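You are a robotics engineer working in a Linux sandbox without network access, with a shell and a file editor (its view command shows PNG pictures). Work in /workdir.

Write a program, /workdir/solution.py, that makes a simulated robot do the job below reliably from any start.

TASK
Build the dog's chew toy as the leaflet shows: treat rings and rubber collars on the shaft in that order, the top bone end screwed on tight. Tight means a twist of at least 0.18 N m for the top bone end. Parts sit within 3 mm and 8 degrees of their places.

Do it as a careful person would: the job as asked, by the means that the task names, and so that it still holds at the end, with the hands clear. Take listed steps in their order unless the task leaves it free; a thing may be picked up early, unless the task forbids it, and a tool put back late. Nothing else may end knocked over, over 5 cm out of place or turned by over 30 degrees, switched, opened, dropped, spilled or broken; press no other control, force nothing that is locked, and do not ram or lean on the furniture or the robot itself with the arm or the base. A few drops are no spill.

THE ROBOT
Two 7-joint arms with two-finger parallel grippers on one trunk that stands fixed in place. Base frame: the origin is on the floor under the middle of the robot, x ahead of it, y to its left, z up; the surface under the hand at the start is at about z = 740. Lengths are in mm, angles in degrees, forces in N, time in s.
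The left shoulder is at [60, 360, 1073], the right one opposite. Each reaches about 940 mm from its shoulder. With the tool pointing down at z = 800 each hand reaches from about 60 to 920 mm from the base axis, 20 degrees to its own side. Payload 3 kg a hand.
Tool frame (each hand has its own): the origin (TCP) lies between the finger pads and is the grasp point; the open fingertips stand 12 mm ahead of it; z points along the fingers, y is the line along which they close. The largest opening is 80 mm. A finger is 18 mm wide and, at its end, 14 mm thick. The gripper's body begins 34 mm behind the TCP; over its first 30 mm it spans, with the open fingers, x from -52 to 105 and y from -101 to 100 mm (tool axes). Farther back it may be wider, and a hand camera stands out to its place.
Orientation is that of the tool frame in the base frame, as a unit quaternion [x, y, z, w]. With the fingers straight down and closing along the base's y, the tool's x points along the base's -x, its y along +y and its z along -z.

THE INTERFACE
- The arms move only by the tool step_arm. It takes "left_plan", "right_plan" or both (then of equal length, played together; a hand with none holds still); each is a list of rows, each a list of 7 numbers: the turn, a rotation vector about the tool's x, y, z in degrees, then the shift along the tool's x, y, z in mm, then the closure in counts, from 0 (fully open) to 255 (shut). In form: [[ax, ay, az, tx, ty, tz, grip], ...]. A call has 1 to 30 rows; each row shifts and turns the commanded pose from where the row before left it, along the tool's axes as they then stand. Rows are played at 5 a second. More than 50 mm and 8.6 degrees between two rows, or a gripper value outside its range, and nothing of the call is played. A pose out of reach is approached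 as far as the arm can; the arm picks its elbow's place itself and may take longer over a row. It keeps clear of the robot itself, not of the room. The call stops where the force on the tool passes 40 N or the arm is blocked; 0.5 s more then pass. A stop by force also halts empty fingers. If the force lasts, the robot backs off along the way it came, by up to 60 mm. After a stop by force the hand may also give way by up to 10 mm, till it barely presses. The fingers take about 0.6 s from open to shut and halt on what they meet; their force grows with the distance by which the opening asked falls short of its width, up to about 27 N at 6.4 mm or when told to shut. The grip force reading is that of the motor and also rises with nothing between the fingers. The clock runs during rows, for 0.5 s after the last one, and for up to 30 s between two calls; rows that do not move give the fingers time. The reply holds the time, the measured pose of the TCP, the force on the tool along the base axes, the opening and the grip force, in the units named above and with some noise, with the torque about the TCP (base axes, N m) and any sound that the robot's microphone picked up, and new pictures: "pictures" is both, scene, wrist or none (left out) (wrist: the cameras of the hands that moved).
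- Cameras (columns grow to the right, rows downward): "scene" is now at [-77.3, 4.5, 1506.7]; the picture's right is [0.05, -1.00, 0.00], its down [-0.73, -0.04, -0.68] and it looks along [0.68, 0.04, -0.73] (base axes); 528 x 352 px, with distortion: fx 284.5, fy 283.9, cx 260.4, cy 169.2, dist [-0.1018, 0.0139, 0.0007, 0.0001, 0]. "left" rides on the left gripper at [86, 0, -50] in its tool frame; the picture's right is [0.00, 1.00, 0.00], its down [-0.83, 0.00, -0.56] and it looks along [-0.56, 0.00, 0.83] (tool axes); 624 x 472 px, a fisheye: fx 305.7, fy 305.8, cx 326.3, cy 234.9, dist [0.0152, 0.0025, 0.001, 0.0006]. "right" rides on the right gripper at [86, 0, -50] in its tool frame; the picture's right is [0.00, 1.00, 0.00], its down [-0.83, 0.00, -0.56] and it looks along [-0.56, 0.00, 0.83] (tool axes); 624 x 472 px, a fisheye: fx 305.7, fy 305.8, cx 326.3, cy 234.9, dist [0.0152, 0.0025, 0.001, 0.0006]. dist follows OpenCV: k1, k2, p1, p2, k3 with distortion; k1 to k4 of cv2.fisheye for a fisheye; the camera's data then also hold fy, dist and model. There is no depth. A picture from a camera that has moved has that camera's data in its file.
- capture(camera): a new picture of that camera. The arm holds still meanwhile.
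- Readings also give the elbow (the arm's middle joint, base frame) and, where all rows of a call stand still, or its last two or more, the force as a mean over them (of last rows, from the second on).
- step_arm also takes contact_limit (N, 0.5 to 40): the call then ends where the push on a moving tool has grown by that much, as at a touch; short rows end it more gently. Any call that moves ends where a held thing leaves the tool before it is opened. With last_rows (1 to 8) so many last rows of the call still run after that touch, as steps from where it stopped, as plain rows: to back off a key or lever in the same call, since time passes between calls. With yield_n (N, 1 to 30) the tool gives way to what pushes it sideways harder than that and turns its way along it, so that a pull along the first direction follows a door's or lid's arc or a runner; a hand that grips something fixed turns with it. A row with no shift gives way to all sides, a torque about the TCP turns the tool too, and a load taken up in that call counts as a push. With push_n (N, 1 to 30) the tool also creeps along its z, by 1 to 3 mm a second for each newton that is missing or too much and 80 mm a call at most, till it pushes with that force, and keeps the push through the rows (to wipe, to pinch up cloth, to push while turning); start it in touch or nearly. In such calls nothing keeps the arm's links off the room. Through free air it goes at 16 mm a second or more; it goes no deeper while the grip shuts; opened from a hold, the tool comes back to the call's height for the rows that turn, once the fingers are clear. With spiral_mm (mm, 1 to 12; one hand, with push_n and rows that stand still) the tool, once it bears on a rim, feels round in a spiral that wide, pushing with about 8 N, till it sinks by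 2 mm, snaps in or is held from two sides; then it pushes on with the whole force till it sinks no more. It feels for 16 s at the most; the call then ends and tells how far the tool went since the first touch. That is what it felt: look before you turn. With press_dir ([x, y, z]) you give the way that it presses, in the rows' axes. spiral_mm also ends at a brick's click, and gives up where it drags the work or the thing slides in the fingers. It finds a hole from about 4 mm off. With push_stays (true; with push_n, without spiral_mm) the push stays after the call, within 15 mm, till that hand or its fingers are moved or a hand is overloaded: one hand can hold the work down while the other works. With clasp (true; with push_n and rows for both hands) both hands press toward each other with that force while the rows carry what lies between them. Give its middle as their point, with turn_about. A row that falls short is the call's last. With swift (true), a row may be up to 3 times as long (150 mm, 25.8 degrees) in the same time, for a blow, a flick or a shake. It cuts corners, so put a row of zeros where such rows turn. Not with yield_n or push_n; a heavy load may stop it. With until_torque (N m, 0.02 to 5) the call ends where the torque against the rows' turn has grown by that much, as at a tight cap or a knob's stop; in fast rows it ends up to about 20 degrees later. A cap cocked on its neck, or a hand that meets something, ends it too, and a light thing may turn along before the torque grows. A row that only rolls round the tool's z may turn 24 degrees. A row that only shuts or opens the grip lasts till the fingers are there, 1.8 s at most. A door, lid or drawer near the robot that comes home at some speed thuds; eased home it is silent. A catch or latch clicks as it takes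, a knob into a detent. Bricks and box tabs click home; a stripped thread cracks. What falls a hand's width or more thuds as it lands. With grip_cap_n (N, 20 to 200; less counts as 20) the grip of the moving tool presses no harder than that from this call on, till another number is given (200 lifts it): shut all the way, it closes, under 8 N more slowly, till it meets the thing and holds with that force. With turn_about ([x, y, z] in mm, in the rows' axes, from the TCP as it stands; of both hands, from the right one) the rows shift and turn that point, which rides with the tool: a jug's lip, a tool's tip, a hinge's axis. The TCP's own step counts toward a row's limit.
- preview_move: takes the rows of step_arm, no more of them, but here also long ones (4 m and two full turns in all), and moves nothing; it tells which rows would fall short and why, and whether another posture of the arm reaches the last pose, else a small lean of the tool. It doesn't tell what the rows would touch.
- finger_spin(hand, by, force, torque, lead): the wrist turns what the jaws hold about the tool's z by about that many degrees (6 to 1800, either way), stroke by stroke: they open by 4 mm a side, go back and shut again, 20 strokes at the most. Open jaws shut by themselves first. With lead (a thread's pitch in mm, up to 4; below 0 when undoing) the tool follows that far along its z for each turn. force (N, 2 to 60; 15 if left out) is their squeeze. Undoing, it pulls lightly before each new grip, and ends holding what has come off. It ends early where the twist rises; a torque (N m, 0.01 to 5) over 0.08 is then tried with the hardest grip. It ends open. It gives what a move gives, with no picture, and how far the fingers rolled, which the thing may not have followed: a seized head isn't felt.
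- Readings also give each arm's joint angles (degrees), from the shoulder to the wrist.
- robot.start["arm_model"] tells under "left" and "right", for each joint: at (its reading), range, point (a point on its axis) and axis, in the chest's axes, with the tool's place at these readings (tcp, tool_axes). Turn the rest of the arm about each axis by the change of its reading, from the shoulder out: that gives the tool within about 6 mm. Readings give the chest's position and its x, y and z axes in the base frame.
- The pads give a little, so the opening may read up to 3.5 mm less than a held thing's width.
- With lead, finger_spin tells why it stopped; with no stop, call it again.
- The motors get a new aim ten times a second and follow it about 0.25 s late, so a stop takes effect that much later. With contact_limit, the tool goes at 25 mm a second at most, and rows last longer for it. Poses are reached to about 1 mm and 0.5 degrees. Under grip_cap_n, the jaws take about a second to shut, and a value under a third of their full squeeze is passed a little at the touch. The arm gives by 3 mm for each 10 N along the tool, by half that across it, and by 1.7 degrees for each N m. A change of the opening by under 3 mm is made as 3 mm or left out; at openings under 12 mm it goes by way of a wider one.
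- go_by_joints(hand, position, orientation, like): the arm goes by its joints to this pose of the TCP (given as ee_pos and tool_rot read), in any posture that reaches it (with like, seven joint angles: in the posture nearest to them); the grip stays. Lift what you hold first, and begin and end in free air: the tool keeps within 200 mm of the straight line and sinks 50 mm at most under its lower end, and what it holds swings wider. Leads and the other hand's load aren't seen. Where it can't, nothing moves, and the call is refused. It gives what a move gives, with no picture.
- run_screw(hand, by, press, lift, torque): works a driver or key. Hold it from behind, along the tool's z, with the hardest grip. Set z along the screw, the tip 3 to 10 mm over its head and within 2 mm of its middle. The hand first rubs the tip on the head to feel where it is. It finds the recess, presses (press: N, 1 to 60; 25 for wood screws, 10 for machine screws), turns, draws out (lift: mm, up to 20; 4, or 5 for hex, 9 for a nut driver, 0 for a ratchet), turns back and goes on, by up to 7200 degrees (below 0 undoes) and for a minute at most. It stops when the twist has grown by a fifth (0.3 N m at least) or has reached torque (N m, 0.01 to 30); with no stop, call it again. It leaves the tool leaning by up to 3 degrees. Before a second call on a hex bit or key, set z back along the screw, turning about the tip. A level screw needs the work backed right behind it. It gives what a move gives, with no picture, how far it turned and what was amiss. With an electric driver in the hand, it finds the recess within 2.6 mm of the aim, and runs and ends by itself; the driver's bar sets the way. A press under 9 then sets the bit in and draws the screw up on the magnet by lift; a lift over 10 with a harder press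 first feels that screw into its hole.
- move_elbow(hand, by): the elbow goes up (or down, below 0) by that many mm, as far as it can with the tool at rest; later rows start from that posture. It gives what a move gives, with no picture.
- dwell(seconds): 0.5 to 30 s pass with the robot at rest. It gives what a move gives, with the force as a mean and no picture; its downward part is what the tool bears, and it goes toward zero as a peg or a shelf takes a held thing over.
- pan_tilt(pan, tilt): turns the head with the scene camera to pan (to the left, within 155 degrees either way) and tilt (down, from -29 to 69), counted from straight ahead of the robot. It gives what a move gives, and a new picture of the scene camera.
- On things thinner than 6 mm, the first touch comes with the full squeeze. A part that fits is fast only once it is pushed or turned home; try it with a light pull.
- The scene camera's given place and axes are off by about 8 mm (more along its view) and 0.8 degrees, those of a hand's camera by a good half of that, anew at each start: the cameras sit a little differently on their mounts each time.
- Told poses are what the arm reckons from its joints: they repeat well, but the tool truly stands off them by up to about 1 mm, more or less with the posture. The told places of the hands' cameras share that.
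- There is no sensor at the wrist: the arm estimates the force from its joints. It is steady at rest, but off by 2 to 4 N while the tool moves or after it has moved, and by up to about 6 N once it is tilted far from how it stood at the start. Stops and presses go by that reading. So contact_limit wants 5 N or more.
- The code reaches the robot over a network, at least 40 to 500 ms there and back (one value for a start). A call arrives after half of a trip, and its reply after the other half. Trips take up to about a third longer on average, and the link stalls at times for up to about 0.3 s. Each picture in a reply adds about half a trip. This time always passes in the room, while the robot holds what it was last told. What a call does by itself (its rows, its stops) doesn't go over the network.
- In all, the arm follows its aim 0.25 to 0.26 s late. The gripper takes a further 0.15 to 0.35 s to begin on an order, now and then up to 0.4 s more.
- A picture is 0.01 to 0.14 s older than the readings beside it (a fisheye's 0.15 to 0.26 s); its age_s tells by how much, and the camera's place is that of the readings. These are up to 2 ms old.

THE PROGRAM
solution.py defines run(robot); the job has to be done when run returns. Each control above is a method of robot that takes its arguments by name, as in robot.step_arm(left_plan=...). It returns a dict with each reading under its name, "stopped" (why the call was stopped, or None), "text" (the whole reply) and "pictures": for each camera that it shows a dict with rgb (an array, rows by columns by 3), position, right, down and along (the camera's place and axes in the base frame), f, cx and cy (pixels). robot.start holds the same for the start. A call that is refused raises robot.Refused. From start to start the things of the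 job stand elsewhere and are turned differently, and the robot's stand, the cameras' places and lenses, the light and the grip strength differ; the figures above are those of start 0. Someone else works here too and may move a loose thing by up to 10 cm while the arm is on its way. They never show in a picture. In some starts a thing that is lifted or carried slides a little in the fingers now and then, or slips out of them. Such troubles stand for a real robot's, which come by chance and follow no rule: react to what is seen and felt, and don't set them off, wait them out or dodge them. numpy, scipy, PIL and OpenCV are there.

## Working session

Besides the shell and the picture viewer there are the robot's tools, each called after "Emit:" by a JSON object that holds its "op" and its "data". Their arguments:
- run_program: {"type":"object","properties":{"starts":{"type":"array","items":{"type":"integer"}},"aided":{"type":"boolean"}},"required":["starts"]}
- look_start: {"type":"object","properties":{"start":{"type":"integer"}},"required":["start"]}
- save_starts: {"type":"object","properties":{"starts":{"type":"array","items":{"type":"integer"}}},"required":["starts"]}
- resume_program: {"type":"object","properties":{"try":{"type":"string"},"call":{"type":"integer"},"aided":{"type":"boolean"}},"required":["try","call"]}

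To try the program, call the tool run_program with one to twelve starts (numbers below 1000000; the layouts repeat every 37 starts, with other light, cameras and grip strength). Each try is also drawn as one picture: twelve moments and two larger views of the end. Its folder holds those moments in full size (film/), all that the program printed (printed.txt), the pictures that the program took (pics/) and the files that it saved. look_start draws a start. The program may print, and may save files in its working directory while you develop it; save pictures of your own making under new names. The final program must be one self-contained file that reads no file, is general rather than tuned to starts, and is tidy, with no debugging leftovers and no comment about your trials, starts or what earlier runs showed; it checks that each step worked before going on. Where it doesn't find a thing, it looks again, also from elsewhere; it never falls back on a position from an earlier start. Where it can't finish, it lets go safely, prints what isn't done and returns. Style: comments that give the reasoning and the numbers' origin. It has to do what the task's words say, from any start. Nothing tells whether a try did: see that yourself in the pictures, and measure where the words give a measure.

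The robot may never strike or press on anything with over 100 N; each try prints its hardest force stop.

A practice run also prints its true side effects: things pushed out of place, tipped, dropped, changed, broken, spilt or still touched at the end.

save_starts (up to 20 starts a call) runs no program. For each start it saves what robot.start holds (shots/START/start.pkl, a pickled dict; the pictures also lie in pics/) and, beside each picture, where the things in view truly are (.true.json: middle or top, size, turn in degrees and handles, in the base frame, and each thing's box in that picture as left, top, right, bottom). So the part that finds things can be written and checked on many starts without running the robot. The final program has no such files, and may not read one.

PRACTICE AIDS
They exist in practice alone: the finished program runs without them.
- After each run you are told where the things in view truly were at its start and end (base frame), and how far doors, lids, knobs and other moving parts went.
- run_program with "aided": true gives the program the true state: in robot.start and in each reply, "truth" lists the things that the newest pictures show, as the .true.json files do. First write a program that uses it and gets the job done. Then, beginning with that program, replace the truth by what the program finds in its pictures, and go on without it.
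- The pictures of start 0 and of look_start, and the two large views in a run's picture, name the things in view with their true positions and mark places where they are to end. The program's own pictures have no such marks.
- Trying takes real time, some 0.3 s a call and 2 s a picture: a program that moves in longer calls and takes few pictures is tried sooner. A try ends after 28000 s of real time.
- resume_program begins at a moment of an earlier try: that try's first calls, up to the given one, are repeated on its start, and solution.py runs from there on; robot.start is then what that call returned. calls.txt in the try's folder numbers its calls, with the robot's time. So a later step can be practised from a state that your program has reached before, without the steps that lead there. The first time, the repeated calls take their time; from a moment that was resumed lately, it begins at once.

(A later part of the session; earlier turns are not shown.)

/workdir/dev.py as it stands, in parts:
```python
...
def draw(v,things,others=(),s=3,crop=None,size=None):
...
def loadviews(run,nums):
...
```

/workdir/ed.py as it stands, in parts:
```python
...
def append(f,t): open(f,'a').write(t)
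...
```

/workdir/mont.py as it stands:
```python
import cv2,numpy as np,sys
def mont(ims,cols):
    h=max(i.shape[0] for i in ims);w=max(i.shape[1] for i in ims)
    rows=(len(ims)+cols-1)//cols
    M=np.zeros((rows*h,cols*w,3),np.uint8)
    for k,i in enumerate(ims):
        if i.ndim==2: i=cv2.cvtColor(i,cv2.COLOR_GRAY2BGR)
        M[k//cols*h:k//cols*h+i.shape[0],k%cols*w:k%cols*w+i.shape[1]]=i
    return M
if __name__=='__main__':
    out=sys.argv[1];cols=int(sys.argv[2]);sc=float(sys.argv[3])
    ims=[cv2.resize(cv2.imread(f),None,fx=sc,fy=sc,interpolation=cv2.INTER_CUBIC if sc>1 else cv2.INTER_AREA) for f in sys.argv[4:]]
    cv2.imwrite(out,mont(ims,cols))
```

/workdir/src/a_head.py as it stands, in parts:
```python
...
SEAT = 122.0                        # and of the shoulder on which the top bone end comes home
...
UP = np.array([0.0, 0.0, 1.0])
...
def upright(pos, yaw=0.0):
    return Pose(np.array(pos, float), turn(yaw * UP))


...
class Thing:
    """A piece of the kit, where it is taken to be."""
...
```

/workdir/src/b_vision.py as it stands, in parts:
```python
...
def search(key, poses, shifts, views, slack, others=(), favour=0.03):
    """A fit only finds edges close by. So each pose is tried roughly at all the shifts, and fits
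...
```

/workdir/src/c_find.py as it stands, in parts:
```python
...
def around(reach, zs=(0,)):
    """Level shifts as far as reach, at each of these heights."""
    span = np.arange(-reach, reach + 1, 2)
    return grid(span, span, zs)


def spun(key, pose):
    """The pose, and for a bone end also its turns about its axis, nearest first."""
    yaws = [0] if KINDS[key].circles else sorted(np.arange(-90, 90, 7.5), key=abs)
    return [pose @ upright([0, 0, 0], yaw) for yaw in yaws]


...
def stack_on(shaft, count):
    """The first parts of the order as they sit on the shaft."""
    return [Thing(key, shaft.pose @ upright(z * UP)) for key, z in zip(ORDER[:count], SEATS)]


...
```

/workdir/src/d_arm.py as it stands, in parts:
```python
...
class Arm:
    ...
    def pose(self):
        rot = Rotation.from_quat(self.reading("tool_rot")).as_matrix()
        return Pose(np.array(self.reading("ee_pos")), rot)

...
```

Emit:
{"op": "run_program", "data": {"starts": [518,519,520,521,522,523,524,525,526,527,528,529]}}

```text
start 518: the program ran to its end; ended at 888 s after 461 calls; force stops 0; side effects: none; picture: runs/039_start518/film.png
truly, at the start (base frame, mm): bone shaft middle [635.0, 45.0, 819.0], turned -91.0 degrees; rawhide ring middle [734.0, -166.0, 756.0], turned -116.0 degrees; blue rubber collar middle [546.0, 86.0, 759.0], turned -93.0 degrees; sweet potato ring middle [729.0, 211.0, 756.0], turned 5.0 degrees; green rubber collar middle [558.0, -237.0, 759.0], turned -133.0 degrees; sweet potato ring middle [548.0, -33.0, 756.0], turned 124.0 degrees; purple rubber collar middle [586.0, 190.0, 759.0], turned 94.0 degrees; rawhide ring middle [642.0, -149.0, 756.0], turned 96.0 degrees; red rubber collar middle [721.0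, -64.0, 759.0], turned 99.0 degrees; top bone end middle [808.0, -65.0, 765.0], turned -112.0 degrees; chew toy parts board middle [685.0, 44.0, 746.0], turned -91.0 degrees
truly, at the end (base frame, mm): bone shaft middle [629.0, 45.0, 819.0], turned 65.0 degrees; rawhide ring middle [629.0, 45.0, 854.0], turned 24.0 degrees; blue rubber collar middle [629.0, 45.0, 794.0], turned 81.0 degrees; sweet potato ring middle [629.0, 45.0, 830.0], turned 143.0 degrees; green rubber collar middle [629.0, 45.0, 818.0], turned 23.0 degrees; sweet potato ring middle [629.0, 45.0, 806.0], turned -100.0 degrees; purple rubber collar middle [629.0, 45.0, 842.0], turned -120.0 degrees; rawhide ring middle [629.0, 45.0, 782.0], turned -113.0 degrees; red rubber collar middle [629.0, 45.0, 866.0], turned -103.0 degrees; top bone end middle [629.0, 45.0, 887.0], turned 63.0 degrees
the rawhide ring is on the shaft
the blue collar is not where it was
the blue collar is on the shaft
the sweet potato ring is on the shaft
the green collar is on the shaft
the sweet potato ring is on the shaft
the purple collar is on the shaft
the rawhide ring is on the shaft
the red collar is on the shaft
the top has gone 11 degrees past snug, under 0.79 N m
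done: the chew toy is built and its top is tight

start 519: the program ran to its end; ended at 1174 s after 557 calls; force stops 0; side effects: none; picture: runs/039_start519/film.png
truly, at the start (base frame, mm): bone shaft middle [726.0, -245.0, 819.0], turned 80.0 degrees; rawhide ring middle [827.0, -142.0, 756.0], turned 99.0 degrees; blue rubber collar middle [575.0, 245.0, 759.0], turned 162.0 degrees; sweet potato ring middle [871.0, -48.0, 756.0], turned -53.0 degrees; green rubber collar middle [562.0, -93.0, 757.0], turned -173.0 degrees; sweet potato ring middle [626.0, 132.0, 756.0], turned 173.0 degrees; purple rubber collar middle [597.0, 5.0, 759.0], turned -70.0 degrees; rawhide ring middle [726.0, 205.0, 756.0], turned -103.0 degrees; red rubber collar middle [825.0, 121.0, 759.0], turned -112.0 degrees; top bone end middle [788.0, 10.0, 765.0], turned 84.0 degrees; chew toy parts board middle [726.0, -6.0, 746.0], turned -88.0 degrees
truly, at the end (base frame, mm): bone shaft middle [725.0, -246.0, 819.0], turned 59.0 degrees; rawhide ring middle [725.0, -246.0, 782.0], turned 68.0 degrees; blue rubber collar middle [725.0, -246.0, 794.0], turned 101.0 degrees; sweet potato ring middle [725.0, -246.0, 806.0], turned -74.0 degrees; green rubber collar middle [725.0, -246.0, 818.0], turned -74.0 degrees; sweet potato ring middle [725.0, -246.0, 830.0], turned 118.0 degrees; purple rubber collar middle [725.0, -246.0, 842.0], turned -116.0 degrees; rawhide ring middle [725.0, -246.0, 854.0], turned -170.0 degrees; red rubber collar middle [725.0, -246.0, 866.0], turned -173.0 degrees; top bone end middle [725.0, -246.0, 887.0], turned 64.0 degrees
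the rawhide ring is on the shaft
the blue collar is on the shaft
the sweet potato ring is on the shaft
the green collar is on the shaft
the sweet potato ring is on the shaft
the purple collar is on the shaft
the rawhide ring is on the shaft
the red collar is on the shaft
the top has gone 16 degrees past snug, under 0.67 N m
done: the chew toy is built and its top is tight

start 520: the program ran to its end; ended at 1009 s after 535 calls; force stops 0; side effects: none; picture: runs/039_start520/film.png
truly, at the start (base frame, mm): bone shaft middle [635.0, -70.0, 819.0], turned -90.0 degrees; rawhide ring middle [643.0, -284.0, 756.0], turned 28.0 degrees; blue rubber collar middle [547.0, -63.0, 759.0], turned 173.0 degrees; sweet potato ring middle [809.0, 73.0, 756.0], turned 32.0 degrees; green rubber collar middle [627.0, 22.0, 759.0], turned -55.0 degrees; sweet potato ring middle [551.0, -251.0, 756.0], turned 146.0 degrees; purple rubber collar middle [558.0, 144.0, 759.0], turned -177.0 degrees; rawhide ring middle [722.0, 67.0, 756.0], turned 74.0 degrees; red rubber collar middle [718.0, -57.0, 759.0], turned 41.0 degrees; top bone end middle [794.0, -171.0, 765.0], turned -32.0 degrees; chew toy parts board middle [685.0, -70.0, 746.0], turned -90.0 degrees
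truly, at the end (base frame, mm): bone shaft middle [634.0, -71.0, 819.0], turned 73.0 degrees; rawhide ring middle [634.0, -71.0, 854.0], turned -177.0 degrees; blue rubber collar middle [634.0, -70.0, 794.0], turned -41.0 degrees; sweet potato ring middle [634.0, -71.0, 830.0], turned -172.0 degrees; green rubber collar middle [634.0, -71.0, 818.0], turned 130.0 degrees; sweet potato ring middle [634.0, -70.0, 806.0], turned -51.0 degrees; purple rubber collar middle [634.0, -70.0, 842.0], turned -24.0 degrees; rawhide ring middle [633.0, -70.0, 782.0], turned -122.0 degrees; red rubber collar middle [634.0, -70.0, 866.0], turned -157.0 degrees; top bone end middle [634.0, -71.0, 887.0], turned -114.0 degrees
the rawhide ring is on the shaft
the blue collar is on the shaft
the sweet potato ring is on the shaft
the green collar is on the shaft
the sweet potato ring is on the shaft
the purple collar is no longer between the fingers
the purple collar is no longer between the fingers
the purple collar is on the shaft
the rawhide ring is on the shaft
the red collar is on the shaft
the fingers missed the bone end's lobe
the top has gone 19 degrees past snug, under 0.60 N m
done: the chew toy is built and its top is tight

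start 521: the program ran to its end; ended at 865 s after 439 calls; force stops 0; side effects: none; picture: runs/039_start521/film.png
truly, at the start (base frame, mm): bone shaft middle [635.0, 30.0, 819.0], turned -90.0 degrees; rawhide ring middle [667.0, -104.0, 756.0], turned -20.0 degrees; blue rubber collar middle [516.0, 222.0, 756.0], turned 132.0 degrees; sweet potato ring middle [701.0, 35.0, 756.0], turned 73.0 degrees; green rubber collar middle [579.0, -234.0, 759.0], turned 114.0 degrees; sweet potato ring middle [527.0, 71.0, 756.0], turned -47.0 degrees; purple rubber collar middle [629.0, 307.0, 759.0], turned -135.0 degrees; rawhide ring middle [787.0, 248.0, 756.0], turned -173.0 degrees; red rubber collar middle [828.0, 28.0, 759.0], turned 33.0 degrees; top bone end middle [763.0, -77.0, 765.0], turned -170.0 degrees; chew toy parts board middle [685.0, 30.0, 746.0], turned -90.0 degrees; chew toy leaflet middle [996.0, -137.0, 873.0], turned -83.0 degrees
truly, at the end (base frame, mm): bone shaft middle [633.0, 30.0, 819.0], turned 76.0 degrees; rawhide ring middle [633.0, 30.0, 782.0], turned 140.0 degrees; blue rubber collar middle [633.0, 30.0, 794.0], turned -77.0 degrees; sweet potato ring middle [633.0, 30.0, 806.0], turned -111.0 degrees; green rubber collar middle [633.0, 30.0, 818.0], turned -76.0 degrees; sweet potato ring middle [633.0, 30.0, 830.0], turned 128.0 degrees; purple rubber collar middle [634.0, 30.0, 842.0], turned 17.0 degrees; rawhide ring middle [633.0, 30.0, 854.0], turned -23.0 degrees; red rubber collar middle [634.0, 30.0, 866.0], turned -168.0 degrees; top bone end middle [633.0, 30.0, 887.0], turned 83.0 degrees
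truly, parts that move: brown carton back top flap turns from 90 (shut) to 0 (open) degrees: 0 at the start, 0 to 0 on the way, 0 at the end; brown carton right top flap turns from 90 (shut) to 0 (open) degrees: -0 at the start, -0 to -0 on the way, -0 at the end
the rawhide ring is on the shaft
the blue collar is on the shaft
the sweet potato ring is on the shaft
the green collar is on the shaft
the sweet potato ring is on the shaft
the purple collar is on the shaft
the rawhide ring is on the shaft
the red collar is on the shaft
the top has gone 21 degrees past snug, under 0.66 N m
done: the chew toy is built and its top is tight

start 522: the program ran to its end; ended at 781 s after 451 calls; force stops 0; side effects: none; picture: runs/039_start522/film.png
truly, at the start (base frame, mm): bone shaft middle [637.0, 114.0, 819.0], turned 4.0 degrees; rawhide ring middle [655.0, -161.0, 756.0], turned 73.0 degrees; blue rubber collar middle [532.0, -99.0, 759.0], turned 26.0 degrees; sweet potato ring middle [646.0, 12.0, 756.0], turned -83.0 degrees; green rubber collar middle [535.0, -6.0, 759.0], turned -143.0 degrees; sweet potato ring middle [590.0, -232.0, 756.0], turned -1.0 degrees; purple rubber collar middle [592.0, 280.0, 759.0], turned -14.0 degrees; rawhide ring middle [796.0, 187.0, 756.0], turned 122.0 degrees; red rubber collar middle [722.0, -79.0, 759.0], turned 177.0 degrees; top bone end middle [741.0, 82.0, 765.0], turned -126.0 degrees; chew toy parts board middle [689.0, 50.0, 746.0], turned -92.0 degrees; chew toy leaflet middle [991.0, -191.0, 873.0], turned -92.0 degrees
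truly, at the end (base frame, mm): bone shaft middle [635.0, 115.0, 819.0], turned -3.0 degrees; rawhide ring middle [636.0, 115.0, 854.0], turned 120.0 degrees; blue rubber collar middle [635.0, 114.0, 794.0], turned 68.0 degrees; sweet potato ring middle [635.0, 115.0, 806.0], turned -123.0 degrees; green rubber collar middle [635.0, 115.0, 818.0], turned 176.0 degrees; sweet potato ring middle [636.0, 115.0, 830.0], turned 54.0 degrees; purple rubber collar middle [635.0, 115.0, 842.0], turned -88.0 degrees; rawhide ring middle [635.0, 115.0, 782.0], turned 53.0 degrees; red rubber collar middle [635.0, 115.0, 866.0], turned -137.0 degrees; top bone end middle [635.0, 115.0, 887.0], turned -179.0 degrees
the rawhide ring is on the shaft
the blue collar is on the shaft
the sweet potato ring is on the shaft
the green collar is on the shaft
the sweet potato ring is no longer between the fingers
the sweet potato ring is on the shaft
the purple collar is on the shaft
the rawhide ring is on the shaft
the red collar is on the shaft
the top has gone 10 degrees past snug, under 0.61 N m
done: the chew toy is built and its top is tight

start 523: the program ran to its end; ended at 683 s after 414 calls; force stops 0; side effects: none; picture: runs/039_start523/film.png
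truly, at the start (base frame, mm): bone shaft middle [638.0, -49.0, 819.0], turned -90.0 degrees; rawhide ring middle [692.0, -162.0, 756.0], turned 91.0 degrees; blue rubber collar middle [593.0, 41.0, 759.0], turned -79.0 degrees; sweet potato ring middle [758.0, 148.0, 756.0], turned 71.0 degrees; green rubber collar middle [539.0, -107.0, 759.0], turned -162.0 degrees; sweet potato ring middle [626.0, -218.0, 756.0], turned 88.0 degrees; purple rubber collar middle [592.0, 180.0, 759.0], turned -140.0 degrees; rawhide ring middle [701.0, -32.0, 756.0], turned -89.0 degrees; red rubber collar middle [795.0, -103.0, 759.0], turned -75.0 degrees; top bone end middle [789.0, -230.0, 765.0], turned -162.0 degrees; chew toy parts board middle [688.0, -49.0, 746.0], turned -90.0 degrees
truly, at the end (base frame, mm): bone shaft middle [641.0, -44.0, 819.0], turned -92.0 degrees; rawhide ring middle [641.0, -44.0, 854.0], turned 110.0 degrees; blue rubber collar middle [640.0, -44.0, 794.0], turned -65.0 degrees; sweet potato ring middle [641.0, -43.0, 830.0], turned 66.0 degrees; green rubber collar middle [640.0, -44.0, 818.0], turned 177.0 degrees; sweet potato ring middle [641.0, -44.0, 806.0], turned 77.0 degrees; purple rubber collar middle [641.0, -44.0, 842.0], turned -144.0 degrees; rawhide ring middle [641.0, -44.0, 782.0], turned -94.0 degrees; red rubber collar middle [641.0, -44.0, 866.0], turned -86.0 degrees; top bone end middle [641.0, -44.0, 887.0], turned -96.0 degrees
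the rawhide ring is on the shaft
the blue collar is on the shaft
the sweet potato ring is no longer between the fingers
the green collar is on the shaft
the sweet potato ring is on the shaft
the purple collar is on the shaft
the rawhide ring is on the shaft
the red collar is on the shaft
the top has gone 18 degrees past snug, under 0.64 N m
done: the chew toy is built and its top is tight

start 524: the program ran to its end; ended at 815 s after 498 calls; force stops 0; side effects: none; picture: runs/039_start524/film.png
truly, at the start (base frame, mm): bone shaft middle [700.0, 253.0, 819.0], turned 98.0 degrees; rawhide ring middle [821.0, -195.0, 756.0], turned -93.0 degrees; blue rubber collar middle [569.0, 244.0, 759.0], turned -90.0 degrees; sweet potato ring middle [769.0, 73.0, 756.0], turned -91.0 degrees; green rubber collar middle [614.0, -276.0, 759.0], turned -103.0 degrees; sweet potato ring middle [547.0, -149.0, 756.0], turned -117.0 degrees; purple rubber collar middle [528.0, 181.0, 759.0], turned 177.0 degrees; rawhide ring middle [698.0, 117.0, 756.0], turned -94.0 degrees; red rubber collar middle [829.0, -90.0, 759.0], turned 176.0 degrees; top bone end middle [647.0, -20.0, 765.0], turned 72.0 degrees; chew toy parts board middle [691.0, -40.0, 746.0], turned -88.0 degrees
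truly, at the end (base frame, mm): bone shaft middle [704.0, 255.0, 819.0], turned -104.0 degrees; rawhide ring middle [704.0, 254.0, 854.0], turned 67.0 degrees; blue rubber collar middle [704.0, 255.0, 794.0], turned 59.0 degrees; sweet potato ring middle [704.0, 255.0, 806.0], turned 77.0 degrees; green rubber collar middle [704.0, 255.0, 818.0], turned 106.0 degrees; sweet potato ring middle [704.0, 255.0, 830.0], turned 74.0 degrees; purple rubber collar middle [705.0, 255.0, 842.0], turned -21.0 degrees; rawhide ring middle [704.0, 255.0, 782.0], turned 74.0 degrees; red rubber collar middle [704.0, 255.0, 866.0], turned -18.0 degrees; top bone end middle [704.0, 255.0, 887.0], turned -103.0 degrees
truly, parts that move: brown carton front top flap turns from 90 (shut) to 0 (open) degrees: 0 at the start, 0 to 0 on the way, 0 at the end; brown carton left top flap turns from 90 (shut) to 0 (open) degrees: 0 at the start, 0 to 0 on the way, 0 at the end; brown carton back top flap turns from 90 (shut) to 0 (open) degrees: 0 at the start, 0 to 0 on the way, 0 at the end
the rawhide ring is on the shaft
the blue collar is on the shaft
the sweet potato ring is on the shaft
the green collar is on the shaft
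the sweet potato ring is on the shaft
the purple collar is on the shaft
the rawhide ring is on the shaft
the red collar is on the shaft
the top has gone 18 degrees past snug, under 0.67 N m
done: the chew toy is built and its top is tight

start 525: the program ran to its end; ended at 898 s after 488 calls; force stops 0; side effects: none; picture: runs/039_start525/film.png
truly, at the start (base frame, mm): bone shaft middle [631.0, -6.0, 819.0], turned 87.0 degrees; rawhide ring middle [744.0, -221.0, 756.0], turned 128.0 degrees; blue rubber collar middle [530.0, -116.0, 759.0], turned 152.0 degrees; sweet potato ring middle [799.0, 9.0, 756.0], turned 6.0 degrees; green rubber collar middle [592.0, -235.0, 759.0], turned 96.0 degrees; sweet potato ring middle [528.0, 101.0, 756.0], turned -79.0 degrees; purple rubber collar middle [630.0, 205.0, 759.0], turned -61.0 degrees; rawhide ring middle [796.0, 85.0, 756.0], turned -172.0 degrees; red rubber collar middle [832.0, -84.0, 759.0], turned -147.0 degrees; top bone end middle [654.0, 84.0, 765.0], turned -178.0 degrees; chew toy parts board middle [681.0, -85.0, 746.0], turned -91.0 degrees
truly, at the end (base frame, mm): bone shaft middle [635.0, -5.0, 819.0], turned -113.0 degrees; rawhide ring middle [636.0, -5.0, 854.0], turned -93.0 degrees; blue rubber collar middle [636.0, -5.0, 794.0], turned -70.0 degrees; sweet potato ring middle [636.0, -5.0, 830.0], turned 157.0 degrees; green rubber collar middle [636.0, -5.0, 818.0], turned -115.0 degrees; sweet potato ring middle [635.0, -4.0, 806.0], turned 78.0 degrees; purple rubber collar middle [635.0, -6.0, 842.0], turned 79.0 degrees; rawhide ring middle [636.0, -5.0, 782.0], turned 0.0 degrees; red rubber collar middle [636.0, -5.0, 866.0], turned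 -9.0 degrees; top bone end middle [635.0, -5.0, 887.0], turned -122.0 degrees
truly, parts that move: brown carton back top flap turns from 90 (shut) to 0 (open) degrees: 0 at the start, 0 to 0 on the way, 0 at the end; brown carton right top flap turns from 90 (shut) to 0 (open) degrees: -0 at the start, -0 to -0 on the way, -0 at the end
the rawhide ring is on the shaft
the blue collar is on the shaft
the sweet potato ring is on the shaft
the green collar is on the shaft
the sweet potato ring is on the shaft
the purple collar is on the shaft
the rawhide ring is on the shaft
the red collar is on the shaft
the top has gone 17 degrees past snug, under 0.71 N m
done: the chew toy is built and its top is tight

start 526: the program ran to its end; ended at 773 s after 469 calls; force stops 0; side effects: none; picture: runs/039_start526/film.png
truly, at the start (base frame, mm): bone shaft middle [684.0, -36.0, 819.0], turned -92.0 degrees; rawhide ring middle [857.0, -118.0, 756.0], turned -78.0 degrees; blue rubber collar middle [657.0, 259.0, 759.0], turned 125.0 degrees; sweet potato ring middle [795.0, 168.0, 756.0], turned -20.0 degrees; green rubber collar middle [662.0, -284.0, 759.0], turned 169.0 degrees; sweet potato ring middle [611.0, 3.0, 756.0], turned -28.0 degrees; purple rubber collar middle [578.0, -132.0, 759.0], turned -90.0 degrees; rawhide ring middle [820.0, -197.0, 756.0], turned 52.0 degrees; red rubber collar middle [847.0, -27.0, 759.0], turned 169.0 degrees; top bone end middle [739.0, -170.0, 765.0], turned -110.0 degrees; chew toy parts board middle [734.0, -38.0, 746.0], turned -92.0 degrees
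truly, at the end (base frame, mm): bone shaft middle [684.0, -37.0, 819.0], turned 85.0 degrees; rawhide ring middle [684.0, -36.0, 854.0], turned 122.0 degrees; blue rubber collar middle [684.0, -36.0, 794.0], turned -70.0 degrees; sweet potato ring middle [684.0, -36.0, 830.0], turned 141.0 degrees; green rubber collar middle [684.0, -36.0, 818.0], turned -8.0 degrees; sweet potato ring middle [684.0, -36.0, 806.0], turned 155.0 degrees; purple rubber collar middle [684.0, -36.0, 842.0], turned 80.0 degrees; rawhide ring middle [684.0, -36.0, 782.0], turned -122.0 degrees; red rubber collar middle [684.0, -36.0, 866.0], turned -49.0 degrees; top bone end middle [684.0, -37.0, 887.0], turned 85.0 degrees
the rawhide ring is on the shaft
the blue collar is on the shaft
the sweet potato ring is on the shaft
the green collar is on the shaft
the sweet potato ring is on the shaft
the purple collar is on the shaft
the rawhide ring is on the shaft
the red collar is on the shaft
the top has gone 14 degrees past snug, under 0.62 N m
done: the chew toy is built and its top is tight

start 527: the program ran to its end; ended at 1100 s after 566 calls; force stops 0; side effects: none; picture: runs/039_start527/film.png
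truly, at the start (base frame, mm): bone shaft middle [687.0, -77.0, 819.0], turned -93.0 degrees; rawhide ring middle [863.0, -211.0, 756.0], turned 158.0 degrees; blue rubber collar middle [602.0, 22.0, 759.0], turned 78.0 degrees; sweet potato ring middle [741.0, 88.0, 756.0], turned -27.0 degrees; green rubber collar middle [630.0, -314.0, 759.0], turned -35.0 degrees; sweet potato ring middle [624.0, -117.0, 756.0], turned -7.0 degrees; purple rubber collar middle [590.0, 85.0, 759.0], turned -8.0 degrees; rawhide ring middle [850.0, -14.0, 756.0], turned -93.0 degrees; red rubber collar middle [695.0, -170.0, 759.0], turned -177.0 degrees; top bone end middle [747.0, -72.0, 765.0], turned -93.0 degrees; chew toy parts board middle [737.0, -79.0, 746.0], turned -93.0 degrees
truly, at the end (base frame, mm): bone shaft middle [684.0, -78.0, 819.0], turned 68.0 degrees; rawhide ring middle [684.0, -78.0, 854.0], turned -52.0 degrees; blue rubber collar middle [684.0, -78.0, 794.0], turned -110.0 degrees; sweet potato ring middle [684.0, -78.0, 806.0], turned 105.0 degrees; green rubber collar middle [684.0, -78.0, 818.0], turned 135.0 degrees; sweet potato ring middle [684.0, -78.0, 830.0], turned 140.0 degrees; purple rubber collar middle [685.0, -78.0, 842.0], turned 156.0 degrees; rawhide ring middle [685.0, -78.0, 782.0], turned 168.0 degrees; red rubber collar middle [685.0, -78.0, 866.0], turned -40.0 degrees; top bone end middle [684.0, -78.0, 887.0], turned 62.0 degrees
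the rawhide ring is on the shaft
the blue collar is on the shaft
the sweet potato ring is on the shaft
the green collar is on the shaft
the sweet potato ring is on the shaft
the purple collar is on the shaft
the rawhide ring is on the shaft
the red collar is on the shaft
the top has gone 7 degrees past snug, under 0.59 N m
the top has gone 7 degrees past snug, under 0.74 N m
the top has gone 13 degrees past snug, under 0.71 N m
done: the chew toy is built and its top is tight

start 528: the program ran to its end; ended at 879 s after 496 calls; force stops 0; side effects: none; picture: runs/039_start528/film.png
truly, at the start (base frame, mm): bone shaft middle [657.0, -260.0, 819.0], turned -49.0 degrees; rawhide ring middle [769.0, -193.0, 756.0], turned 44.0 degrees; blue rubber collar middle [512.0, 162.0, 757.0], turned 159.0 degrees; sweet potato ring middle [759.0, 199.0, 756.0], turned -50.0 degrees; green rubber collar middle [578.0, -250.0, 759.0], turned 88.0 degrees; sweet potato ring middle [526.0, -35.0, 756.0], turned 32.0 degrees; purple rubber collar middle [557.0, 253.0, 759.0], turned 75.0 degrees; rawhide ring middle [651.0, -2.0, 756.0], turned -77.0 degrees; red rubber collar middle [730.0, -31.0, 759.0], turned 161.0 degrees; top bone end middle [814.0, -1.0, 765.0], turned -69.0 degrees; chew toy parts board middle [677.0, 20.0, 746.0], turned -91.0 degrees
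truly, at the end (base frame, mm): bone shaft middle [661.0, -258.0, 819.0], turned -46.0 degrees; rawhide ring middle [661.0, -258.0, 782.0], turned 56.0 degrees; blue rubber collar middle [661.0, -258.0, 794.0], turned 3.0 degrees; sweet potato ring middle [661.0, -258.0, 830.0], turned -81.0 degrees; green rubber collar middle [661.0, -258.0, 818.0], turned 78.0 degrees; sweet potato ring middle [661.0, -258.0, 806.0], turned 24.0 degrees; purple rubber collar middle [661.0, -258.0, 842.0], turned 43.0 degrees; rawhide ring middle [661.0, -258.0, 854.0], turned -88.0 degrees; red rubber collar middle [661.0, -258.0, 866.0], turned 148.0 degrees; top bone end middle [661.0, -258.0, 887.0], turned 141.0 degrees
truly, parts that move: brown carton front top flap turns from 90 (shut) to 0 (open) degrees: 0 at the start, 0 to 0 on the way, 0 at the end
the rawhide ring is on the shaft
the blue collar is on the shaft
the sweet potato ring is on the shaft
the green collar is on the shaft
the sweet potato ring is on the shaft
the purple collar is on the shaft
the rawhide ring is on the shaft
the red collar is on the shaft
the top has gone 19 degrees past snug, under 0.60 N m
done: the chew toy is built and its top is tight

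start 529: the program ran to its end; ended at 968 s after 539 calls; force stops 0; side effects: none; picture: runs/039_start529/film.png
truly, at the start (base frame, mm): bone shaft middle [631.0, 60.0, 819.0], turned -90.0 degrees; rawhide ring middle [747.0, -156.0, 756.0], turned -114.0 degrees; blue rubber collar middle [559.0, 333.0, 759.0], turned -156.0 degrees; sweet potato ring middle [693.0, 158.0, 756.0], turned -13.0 degrees; green rubber collar middle [514.0, -126.0, 757.0], turned -156.0 degrees; sweet potato ring middle [575.0, -229.0, 756.0], turned -6.0 degrees; purple rubber collar middle [513.0, 81.0, 756.0], turned 17.0 degrees; rawhide ring middle [787.0, 140.0, 756.0], turned -58.0 degrees; red rubber collar middle [792.0, -72.0, 759.0], turned 123.0 degrees; top bone end middle [809.0, 47.0, 765.0], turned -30.0 degrees; chew toy parts board middle [681.0, 60.0, 746.0], turned -90.0 degrees; chew toy leaflet middle [975.0, -79.0, 873.0], turned -90.0 degrees
truly, at the end (base frame, mm): bone shaft middle [630.0, 63.0, 819.0], turned 80.0 degrees; rawhide ring middle [630.0, 63.0, 854.0], turned 48.0 degrees; blue rubber collar middle [630.0, 63.0, 794.0], turned -6.0 degrees; sweet potato ring middle [630.0, 63.0, 806.0], turned 143.0 degrees; green rubber collar middle [629.0, 63.0, 818.0], turned 131.0 degrees; sweet potato ring middle [630.0, 63.0, 830.0], turned 152.0 degrees; purple rubber collar middle [630.0, 63.0, 842.0], turned -15.0 degrees; rawhide ring middle [630.0, 63.0, 782.0], turned 119.0 degrees; red rubber collar middle [630.0, 63.0, 866.0], turned -74.0 degrees; top bone end middle [630.0, 63.0, 887.0], turned 85.0 degrees
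the rawhide ring is on the shaft
the blue collar is on the shaft
the sweet potato ring is on the shaft
the green collar is no longer between the fingers
the green collar is on the shaft
the sweet potato ring is no longer between the fingers
the sweet potato ring is on the shaft
the purple collar is on the shaft
the rawhide ring is on the shaft
the red collar is on the shaft
the top bone end is not where it was
the top has gone 8 degrees past snug, under 0.64 N m
done: the chew toy is built and its top is tight
```

```bash
cd /workdir; n=$(grep -n "missed the bone" runs/039_start520/log.txt | head -1 | cut -d: -f1); sed -n "$((n-19)),$((n+22))p" runs/039_start520/log.txt | cut -c1-200; grep -h "TEXT" runs/039*/log.txt | cut -c1-120 | sed 's/^ *[0-9.]* c[0-9]* *//' | sort | uniq -c; grep -c "nearer-\?[1-9]" runs/039*/log.txt | tr '\n' ' '; for s in 527 529 522 518; do echo; echo $s; grep "HELPER\|inspect" runs/039_start$s/log.txt | awk '{if($3=="inspect")printf "| "; else printf "%s/%s ",$5,$7}'; done
```

```text
 824.4 c442        ->  [644.2 -70.9 893.1] y-147.8 t0.7 F[0.5, -0.9, 1.0] M[-0.08, 0.05, 0.06] gap33.7 gf25.9 q[4, 32, 24, 104, -18, 47, -174] sw-14 w141 
 824.4 c442      -> right  
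 824.4 c442  tighten
 824.4 c442    carry_toy right [624.   0. 752.] y-90.0 t0.0
 838.8 c445    left.travel [624.   88.6 860.5] y-90.0 t60.0
 845.1 c447      ->  q[2, 33, 14, 114, 78, 52, -139] sw-5 
 846.8 c450    check_hold right v72
 846.8 c450      confirm_hold right v72
 846.8 c450        search top@[623.4  -0.6 933.5] y101.5 t0.3 [v72] 0.95
 846.8 c450        search top@[623.4  -0.6 933.5] y101.6 t0.3 [v72] 0.95
 846.8 c450        ->  [ 0.1  0.3 19.3] y-0.8 t1.0  
 846.8 c450    search shaft@[617.6  -0.3 812.1] y-91.4 t2.4 [v71, v72] 0.73
 846.8 c450    left.close_in [617.8  27.8 825. ] y-91.4 t60.3
 849.1 c451      left.feel_to [617.8  27.8 825. ] y-91.4 t60.3 step=5 limit=7
 851.6 c452        -> False [618.7  28.1 824.9] y-91.2 t60.6 F[6.0, -2.1, 3.2] M[0.39, 0.47, -0.27] gap62.2 gf0.9 q[6, 40, 17, 109, 82, 46, -144] sw-8 w-15 
 851.6 c452      ->  [618.7  28.1 824.9] y-91.2 t60.6 F[6.0, -2.1, 3.2] M[0.39, 0.47, -0.27] gap62.2 gf0.9 q[6, 40, 17, 109, 82, 46, -144] sw-8 w-15 
 851.6 c452    left.pinch_lobe
 851.6 c452      left.set_fingers 0
 854.0 c453        ->  [618.5  27.7 825.2] y-91.0 t60.5 F[3.0, -3.0, 1.6] M[0.31, 0.45, -0.23] gap0.0 gf18.0 q[6, 40, 17, 109, 82, 46, -145] sw-8 w-15 
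 854.0 c453      !! the fingers missed the bone end's lobe
 854.0 c453    !! the fingers missed the bone end's lobe
 854.0 c453  stand_back
 854.0 c453    left.withdraw
 854.0 c453      left.set_fingers 62
 856.7 c454        ->  [618.9  27.9 825.2] y-91.5 t60.6 F[2.5, -3.2, 1.4] M[0.2, 0.44, -0.32] gap61.8 gf0.1 q[6, 40, 17, 109, 82, 47, -144] sw-8 w-16 
 858.4 c455      ->  [618.4  88.8 859.2] y-91.4 t60.6 F[2.9, -0.9, 1.5] M[0.38, 0.32, -0.23] gap61.8 gf0.1 q[1, 33, 15, 115, 78, 52, -143] sw-5 w-20 
 858.4 c455    stand_toy right 874.00
 858.4 c456      confirm_hold right v73
 858.4 c456        search top@[623.4  -1.6 925.9] y101.5 t2.2 [v73] 0.47
 858.4 c456        search top@[623.5  -3.4 932.9] y101.5 t13.2 [v73] 0.89
 858.4 c456        ->  [ 2.8  0.9 20. ] y-0.8 t12.6  
 858.4 c456      right.set_down 874.00
 861.3 c457        right.feel_to [624.2  -4.8 898.2] y100.6 t12.6
 865.1 c458          -> False [624.2  -5.5 896.8] y100.6 t12.5 F[-1.2, -0.2, -1.0] M[0.01, 0.08, -0.21] gap33.7 gf25.5 q[19, 30, 12, 106, 8, 39, -77] sw-5 w23 
 865.1 c458        right.feel_to [624.2  -4.8 892.7] y100.6 t12.6 step=1.20 limit=5
 866.8 c459          -> False [624.4  -5.  894.3] y100.6 t12.6 F[-1.8, 0.1, 3.3] M[-0.13, -0.07, -0.35] gap33.7 gf25.7 q[19, 30, 12, 106, 8, 38, -77] sw-5 w23 
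 866.8 c459        right.set_fingers 50.00
 869.4 c460          ->  [624.2  -5.  894.3] y100.6 t12.5 F[-1.2, 0.4, 1.5] M[-0.19, -0.1, -0.36] gap49.6 gf0.1 q[19, 30, 12, 106, 8, 38, -77] sw-5 w23 
 871.0 c461        ->  [624.   -5.3 937.9] y100.6 t12.6 F[-0.6, -0.5, 0.8] M[-0.17, -0.02, -0.06] gap49.6 gf0.0 q[19, 26, 13, 105, 8, 43, -76] sw-5 w23 
 871.0 c461  look_around 1
 871.0 c461    survey 1
 871.0 c461      right.travel [ 420. -500. 1030.] y-0.0 t0.0
      3 TEXT heard: thud
runs/039_start518/log.txt:15 runs/039_start519/log.txt:0 runs/039_start520/log.txt:0 runs/039_start521/log.txt:11 runs/039_start522/log.txt:0 runs/039_start523/log.txt:0 runs/039_start524/log.txt:0 runs/039_start525/log.txt:0 runs/039_start526/log.txt:12 runs/039_start527/log.txt:14 runs/039_start528/log.txt:0 runs/039_start529/log.txt:0 
527
-0.62/0.09 -0.74/0.18 -0.85/0.20 -0.86/0.15 -0.79/0.13 -0.75/0.27 -0.77/0.20 -1.31/0.54 -1.19/0.53 | -0.40/0.39 -0.37/0.06 -0.34/0.12 -0.29/-0.14 -0.34/0.18 -0.58/0.53 -0.56/0.44 -0.32/0.42 -0.39/0.36 -0.48/0.47 -0.30/0.30 -0.57/0.41 -0.83/0.85 -1.00/0.88 | -1.20/0.22 -1.09/0.25 -0.88/0.10 -0.94/0.32 -1.04/0.48 -1.12/0.54 -1.27/0.53 -1.22/0.51 -1.28/0.56 -1.17/0.48 -1.20/0.63 -1.45/0.85 | 
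529
-0.04/0.27 -0.10/0.37 -0.24/0.32 -0.32/0.40 -0.23/0.18 -0.22/0.18 -0.10/0.09 -0.51/0.43 -0.52/0.48 -0.55/0.66 | 
522
0.02/-0.04 -0.01/0.18 -0.16/0.30 -0.07/0.26 -0.12/0.25 0.06/0.15 -0.05/0.17 -0.22/0.34 -0.37/0.56 -0.50/0.61 | 
518
0.22/0.27 0.19/0.31 0.21/0.38 0.25/0.33 0.29/0.23 0.35/0.20 0.35/0.17 -0.08/0.40 -0.09/0.36 -0.10/0.42 -0.20/0.53 -0.16/0.40 -0.16/0.46 -0.23/0.59 -0.11/0.49 -0.11/0.39 -0.40/0.71 -0.55/0.86 | 
```

View /workdir/runs/039_start529/film.png

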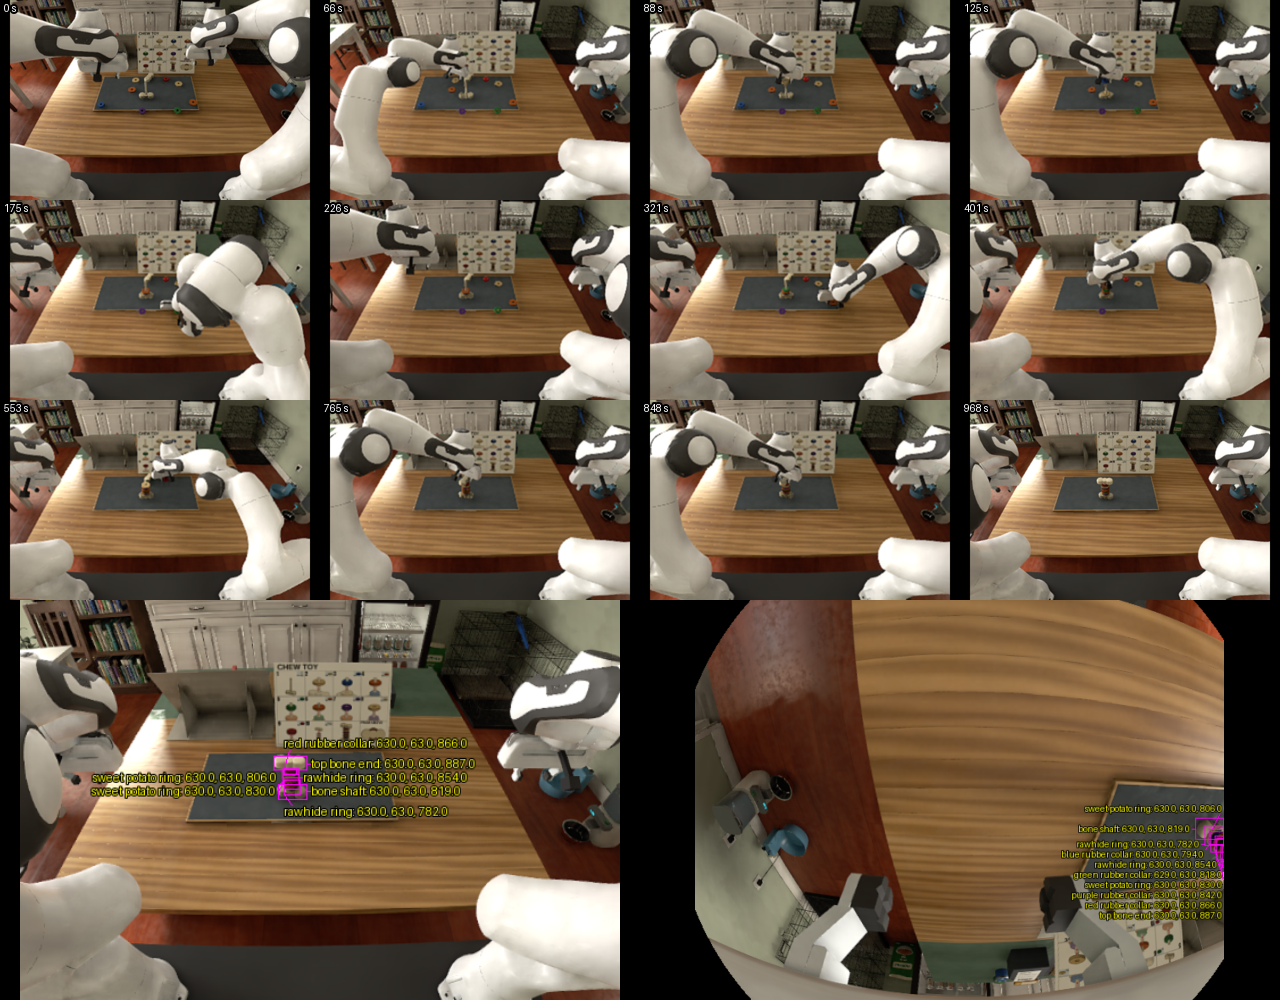

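```bash
cd /workdir; cat > a_.py <<'E'
from dev import *
run='runs/039_start520'
V=loadviews(run,[71,72])
for v in V: v.close=True; print(v.mount.shift,v.mount.twist,v.mount.nearer)
raised=upright([624,0,812.5],-90); top=Thing('top',upright([623.4,-0.6,933.5],101.5))
others=[*stack_on(Thing('shaft',raised),8),top]
R=[]
for vs in (V,V[:1],V[1:]):
    s=search('shaft',[raised],around(8,(-3,0,3)),vs,[5,5,3,2,2,8],others); print(s.pose.pos,s.pose.yaw,s.pose.tilt,s.quality); R.append(s)
ims=[draw(v,[t],others+[t],s=2,crop=40,size=400) for v in V for t in (R[0],Thing('shaft',raised))]
cv2.imwrite('v/a.png',np.hstack(ims))
E
python3 a_.py; grep -h "^ *[0-9.]* c[0-9]* *search shaft.*, v[0-9]*\]" runs/039*/log.txt runs/032*/log.txt | sed 's/.*search//' ; grep -h -A0 "carry_toy .* \[6[0-9.]* *-\?0\. 752" runs/039*/log.txt | sed 's/.*carry_toy//' | tr '\n' ';'
```

```text
[-1.46  1.52  6.4 ] [-0.61 -0.36 -0.38] 0.0
[ 2.55  0.73 -2.45] [-0.01 -0.5   0.15] 0.0
[617.63  -0.3  812.14] -91.41770027433023 2.4841940942408427 0.7344203195172155
[624.66  -1.21 812.26] -90.94004397019036 3.131083223613479 0.7126249708570875
[616.23  -0.1  811.11] -89.71012274035921 0.3995083496425028 0.9138976116569675
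 shaft@[624.3   0.9 812. ] y-94.8 t1.6 [v64, v65] 0.9
 shaft@[666.   -0.4 812.5] y-90.2 t0.4 [v67, v68] 0.89
 shaft@[617.6  -0.3 812.1] y-91.4 t2.4 [v71, v72] 0.73
 shaft@[624.9  -0.1 812.3] y-91.3 t0.6 [v81, v82] 0.94
 shaft@[625.4   1.  812.5] y-86.5 t0.8 [v55, v56] 0.9
 shaft@[629.1   0.1 813.8] y86.4 t0.8 [v63, v64] 0.95
 shaft@[628.3  -0.2 813.5] y-91.6 t0.6 [v58, v59] 0.83
 shaft@[630.3  -0.1 814.2] y86.8 t0.4 [v60, v61] 0.87
 shaft@[619.6  -0.4 813.3] y90.0 t0.9 [v61, v62] 0.96
 shaft@[673.7   0.3 813.4] y-91.8 t0.3 [v60, v61] 0.78
 shaft@[678.    1.4 811. ] y-93.9 t2.2 [v60, v61] 0.8
 shaft@[678.   -0.1 815.1] y89.4 t0.1 [v65, v66] 0.93
 shaft@[678.6   0.4 811.4] y-90.2 t2.0 [v70, v71] 0.89
 shaft@[617.2  -0.3 814. ] y-85.1 t0.7 [v65, v66] 0.85
 shaft@[621.6  -0.5 813. ] y83.1 t0.5 [v81, v82] 0.85
 shaft@[626.7   0.3 813.7] y87.9 t1.3 [v56, v57] 0.84
 shaft@[624.9   0.  813.8] y-91.1 t2.3 [v64, v65] 0.83
 shaft@[625.    0.8 814.4] y-85.5 t0.4 [v56, v57] 0.89
 shaft@[621.6  -0.5 813.3] y90.3 t0.2 [v75, v76] 0.9
 shaft@[625.3  -0.  812.1] y84.6 t0.5 [v105, v106] 0.55
 shaft@[626.1  -0.5 811.9] y90.4 t1.5 [v75, v76] 0.93
 shaft@[626.9  -0.1 814.1] y85.8 t0.3 [v66, v67] 0.7
 shaft@[627.4   1.1 814.4] y88.6 t0.4 [v99, v100] 0.94
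 shaft@[624.7  -0.4 812.9] y96.1 t0.7 [v67, v68] 0.95
 shaft@[669.9   0.2 812.5] y-90.1 t1.5 [v74, v75] 0.92
 shaft@[674.3   0.7 815.8] y89.7 t0.2 [v66, v67] 0.87
 shaft@[675.4   1.  812.7] y-89.8 t0.2 [v71, v72] 0.92
 shaft@[627.8   0.8 814.3] y86.4 t1.1 [v78, v79] 0.65
 right [624.   0. 752.] y-90.0 t0.0;--; right [624.   0. 752.] y-90.0 t0.0;--; right [625.   0. 752.] y-90.0 t0.0;--; right [628.   0. 752.] y90.0 t0.0;--; left [621.   0. 752.] y-90.0 t0.0;
```

View /workdir/v/a.png

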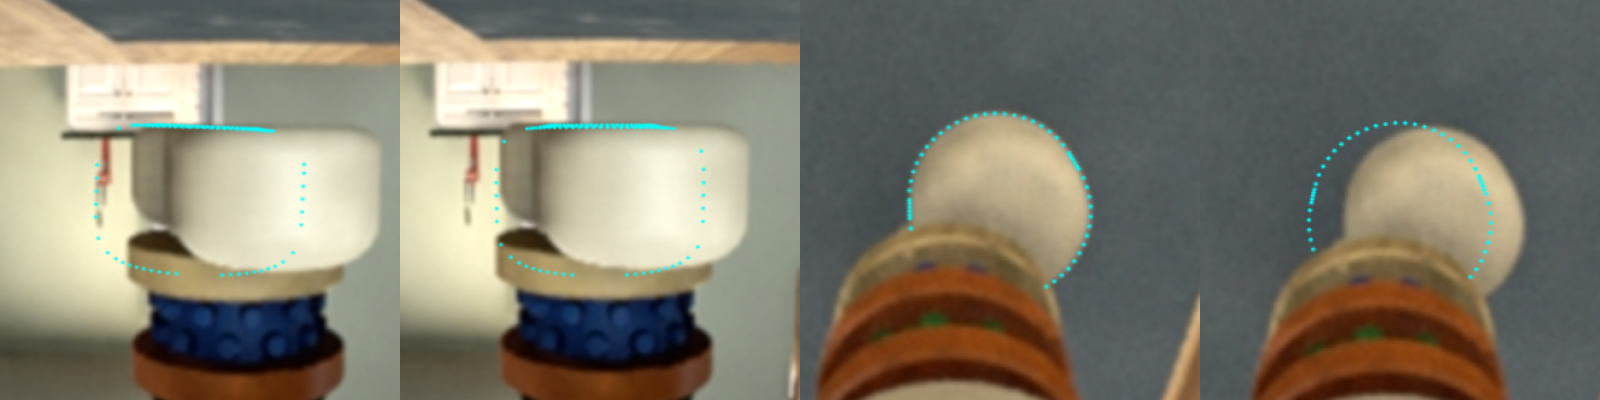

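```bash
cd /workdir; grep " rel \|tighten\|inspect" runs/039_start520/log.txt | tail -9 | cut -c1-170; cat > a_.py <<'E'
from dev import *
import re
# the hanging lower end, searched by its turn about the axis
for run in sorted(glob.glob('runs/039*')+glob.glob('runs/032*')):
    L=open(run+'/log.txt').read().split('\n')
    for i,l in enumerate(L):
        m=re.search(r'search shaft@\[(.*?)\] y(\S+) t(\S+) \[v(\d+), v(\d+)\] (\S+)',l)
        if not m: continue
        t=re.search(r'search top@\[(.*?)\] y(\S+)',L[i-3]); top=Thing('top',upright(np.array(t.group(1).split(),float),float(t.group(2))))
        V=loadviews(run,[int(m.group(4)),int(m.group(5))])
        for v in V: v.close=True
        raised=upright(top.pose.pos-SEAT*UP,90*np.sign(float(m.group(2))))
        others=[*stack_on(Thing('shaft',raised),8),top]
        s=search('shaft',spun('shaft',raised)[:11],around(4,(-3,0,3)),V,[3,3,3,2,2,8],others)
        print(run[5:],'old',np.array(m.group(1).split(),float)-raised.pos,m.group(2),m.group(6),'new',(s.pose.pos-raised.pos).round(1),'%.1f t%.1f q%.2f'%(s.pose.yaw,s.pose.tilt,s.quality),flush=True)
E
python3 a_.py
```

```text
 733.6 c397        ->  shaft@[638. -70. 752.] y86.9 t0.0  top top@[640.2 -70.4 876.6] y-68.9 t0.3  rel 24 
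 761.2 c410        ->  shaft@[638.9 -70.3 752. ] y86.2 t0.0  top top@[640.9 -70.5 875.1] y-68.9 t0.6  rel 25 
 787.8 c423        ->  shaft@[641.9 -70.4 752. ] y80.7 t0.0  top top@[641.9 -70.7 874.8] y-19.0 t0.2  rel 80 
 814.1 c436        ->  shaft@[643.6 -70.5 752. ] y21.3 t0.0  top top@[643.9 -70.4 874.4] y32.2 t0.3  rel 11 
 824.4 c442  tighten
 910.2 c479  tighten
 927.3 c484        ->  shaft@[623.8  -3.4 752. ] y-96.2 t0.0  top top@[623.8  -3.5 874. ] y-77.6 t0.4  rel 19 
1003.0 c533        ->  shaft@[633.4 -70.7 752. ] y-105.7 t0.0  top top@[633.4 -70.7 874.1] y65.8 t0.2  rel -8 
1003.0 c533  inspect
032_start105 old [-0.2 -0.1  0.5] 87.9 0.84 new [-0.2 -0.1  0.5] 87.9 t1.3 q0.83
032_start111 old [ 0.2 -0.1  0.8] -91.1 0.83 new [1.8 0.  1.3] -95.1 t1.5 q0.91
032_start113 old [0.  0.2 1. ] -85.5 0.89 new [-0.   0.2  1. ] -85.5 t0.3 q0.86
032_start118 old [ 0.8 -0.2  0.6] 90.3 0.9 new [ 0.8 -0.2  0.6] 90.3 t0.2 q0.91
032_start160 old [ 0.6  0.1 -1. ] 84.6 0.55 new [-0.2  0.9  4.5] 83.5 t2.3 q0.62
032_start199 old [-0.3 -0.4 -1.4] 90.4 0.93 new [-0.3 -0.4 -1.4] 90.4 t1.5 q0.93
032_start236 old [-0.1  0.3  0.2] 85.8 0.7 new [-0.1  0.2  0.2] 85.8 t0.3 q0.70
032_start273 old [-0.6  0.3  0.8] 88.6 0.94 new [-0.6  0.3  0.8] 88.6 t0.4 q0.94
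032_start311 old [0.8 0.7 0.6] 96.1 0.95 new [0.9 0.7 0.6] 96.3 t0.5 q0.94
032_start350 old [ 0.  -0.3  0.1] -90.1 0.92 new [ 0.  -0.3  0.1] -90.1 t1.5 q0.92
032_start389 old [-0.7  0.3  1.1] 89.7 0.87 new [-0.6  0.3  1.1] 89.6 t0.3 q0.89
032_start389 old [ 0.3  1.3 -0.4] -89.8 0.92 new [ 0.3  1.3 -0.4] -89.8 t0.2 q0.91
032_start428 old [-1.   1.3  0.9] 86.4 0.65 new [0.6 0.6 0.9] 83.4 t1.2 q0.89
039_start518 old [-0.1  0.8 -0.3] -94.8 0.9 new [-0.1  0.8 -0.3] -94.8 t1.6 q0.90
039_start519 old [0.5 0.2 0.4] -90.2 0.89 new [0.5 0.2 0.4] -90.2 t0.4 q0.89
039_start520 old [-5.8  0.3  0.6] -91.4 0.73 new [-1.6 -0.3  0.7] -100.4 t3.0 q0.81
039_start520 old [1.4 0.2 0.3] -91.3 0.94 new [1.5 0.2 0.1] -91.3 t0.6 q0.89
039_start521 old [ 0.6  0.9 -0.8] -86.5 0.9 new [ 0.6  0.9 -0.8] -86.5 t0.7 q0.90
039_start522 old [-0.3  0.2  1.3] 86.4 0.95 new [-0.3  0.1  1.3] 86.5 t0.8 q0.95
039_start523 old [0.4 0.1 0.9] -91.6 0.83 new [0.4 0.1 0.9] -91.6 t0.6 q0.83
039_start524 old [-0.4  0.7  0.7] 86.8 0.87 new [-1.7  0.8  0.7] 83.9 t0.2 q0.96
039_start525 old [-0.9  0.   0.1] 90.0 0.96 new [-0.9  0.   0.1] 90.0 t0.8 q0.96
039_start526 old [1.4 0.2 0.1] -91.8 0.78 new [0.7 0.2 0.1] -90.2 t0.4 q0.79
039_start527 old [ 0.3  1.1 -1.4] -93.9 0.8 new [ 0.1  1.2 -1.4] -93.6 t2.2 q0.80
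039_start527 old [-0.4  0.1  2.6] 89.4 0.93 new [-0.4  0.1  2.6] 89.4 t0.1 q0.93
039_start527 old [ 0.6  0.  -1.1] -90.2 0.89 new [ 0.6  0.1 -1.1] -90.2 t2.0 q0.89
039_start528 old [ 0.7 -0.2  0.6] -85.1 0.85 new [ 0.7 -0.2  0.6] -85.1 t0.7 q0.85
039_start529 old [0.7 0.4 0.1] 83.1 0.85 new [0.7 0.4 0.1] 83.0 t0.5 q0.86
```

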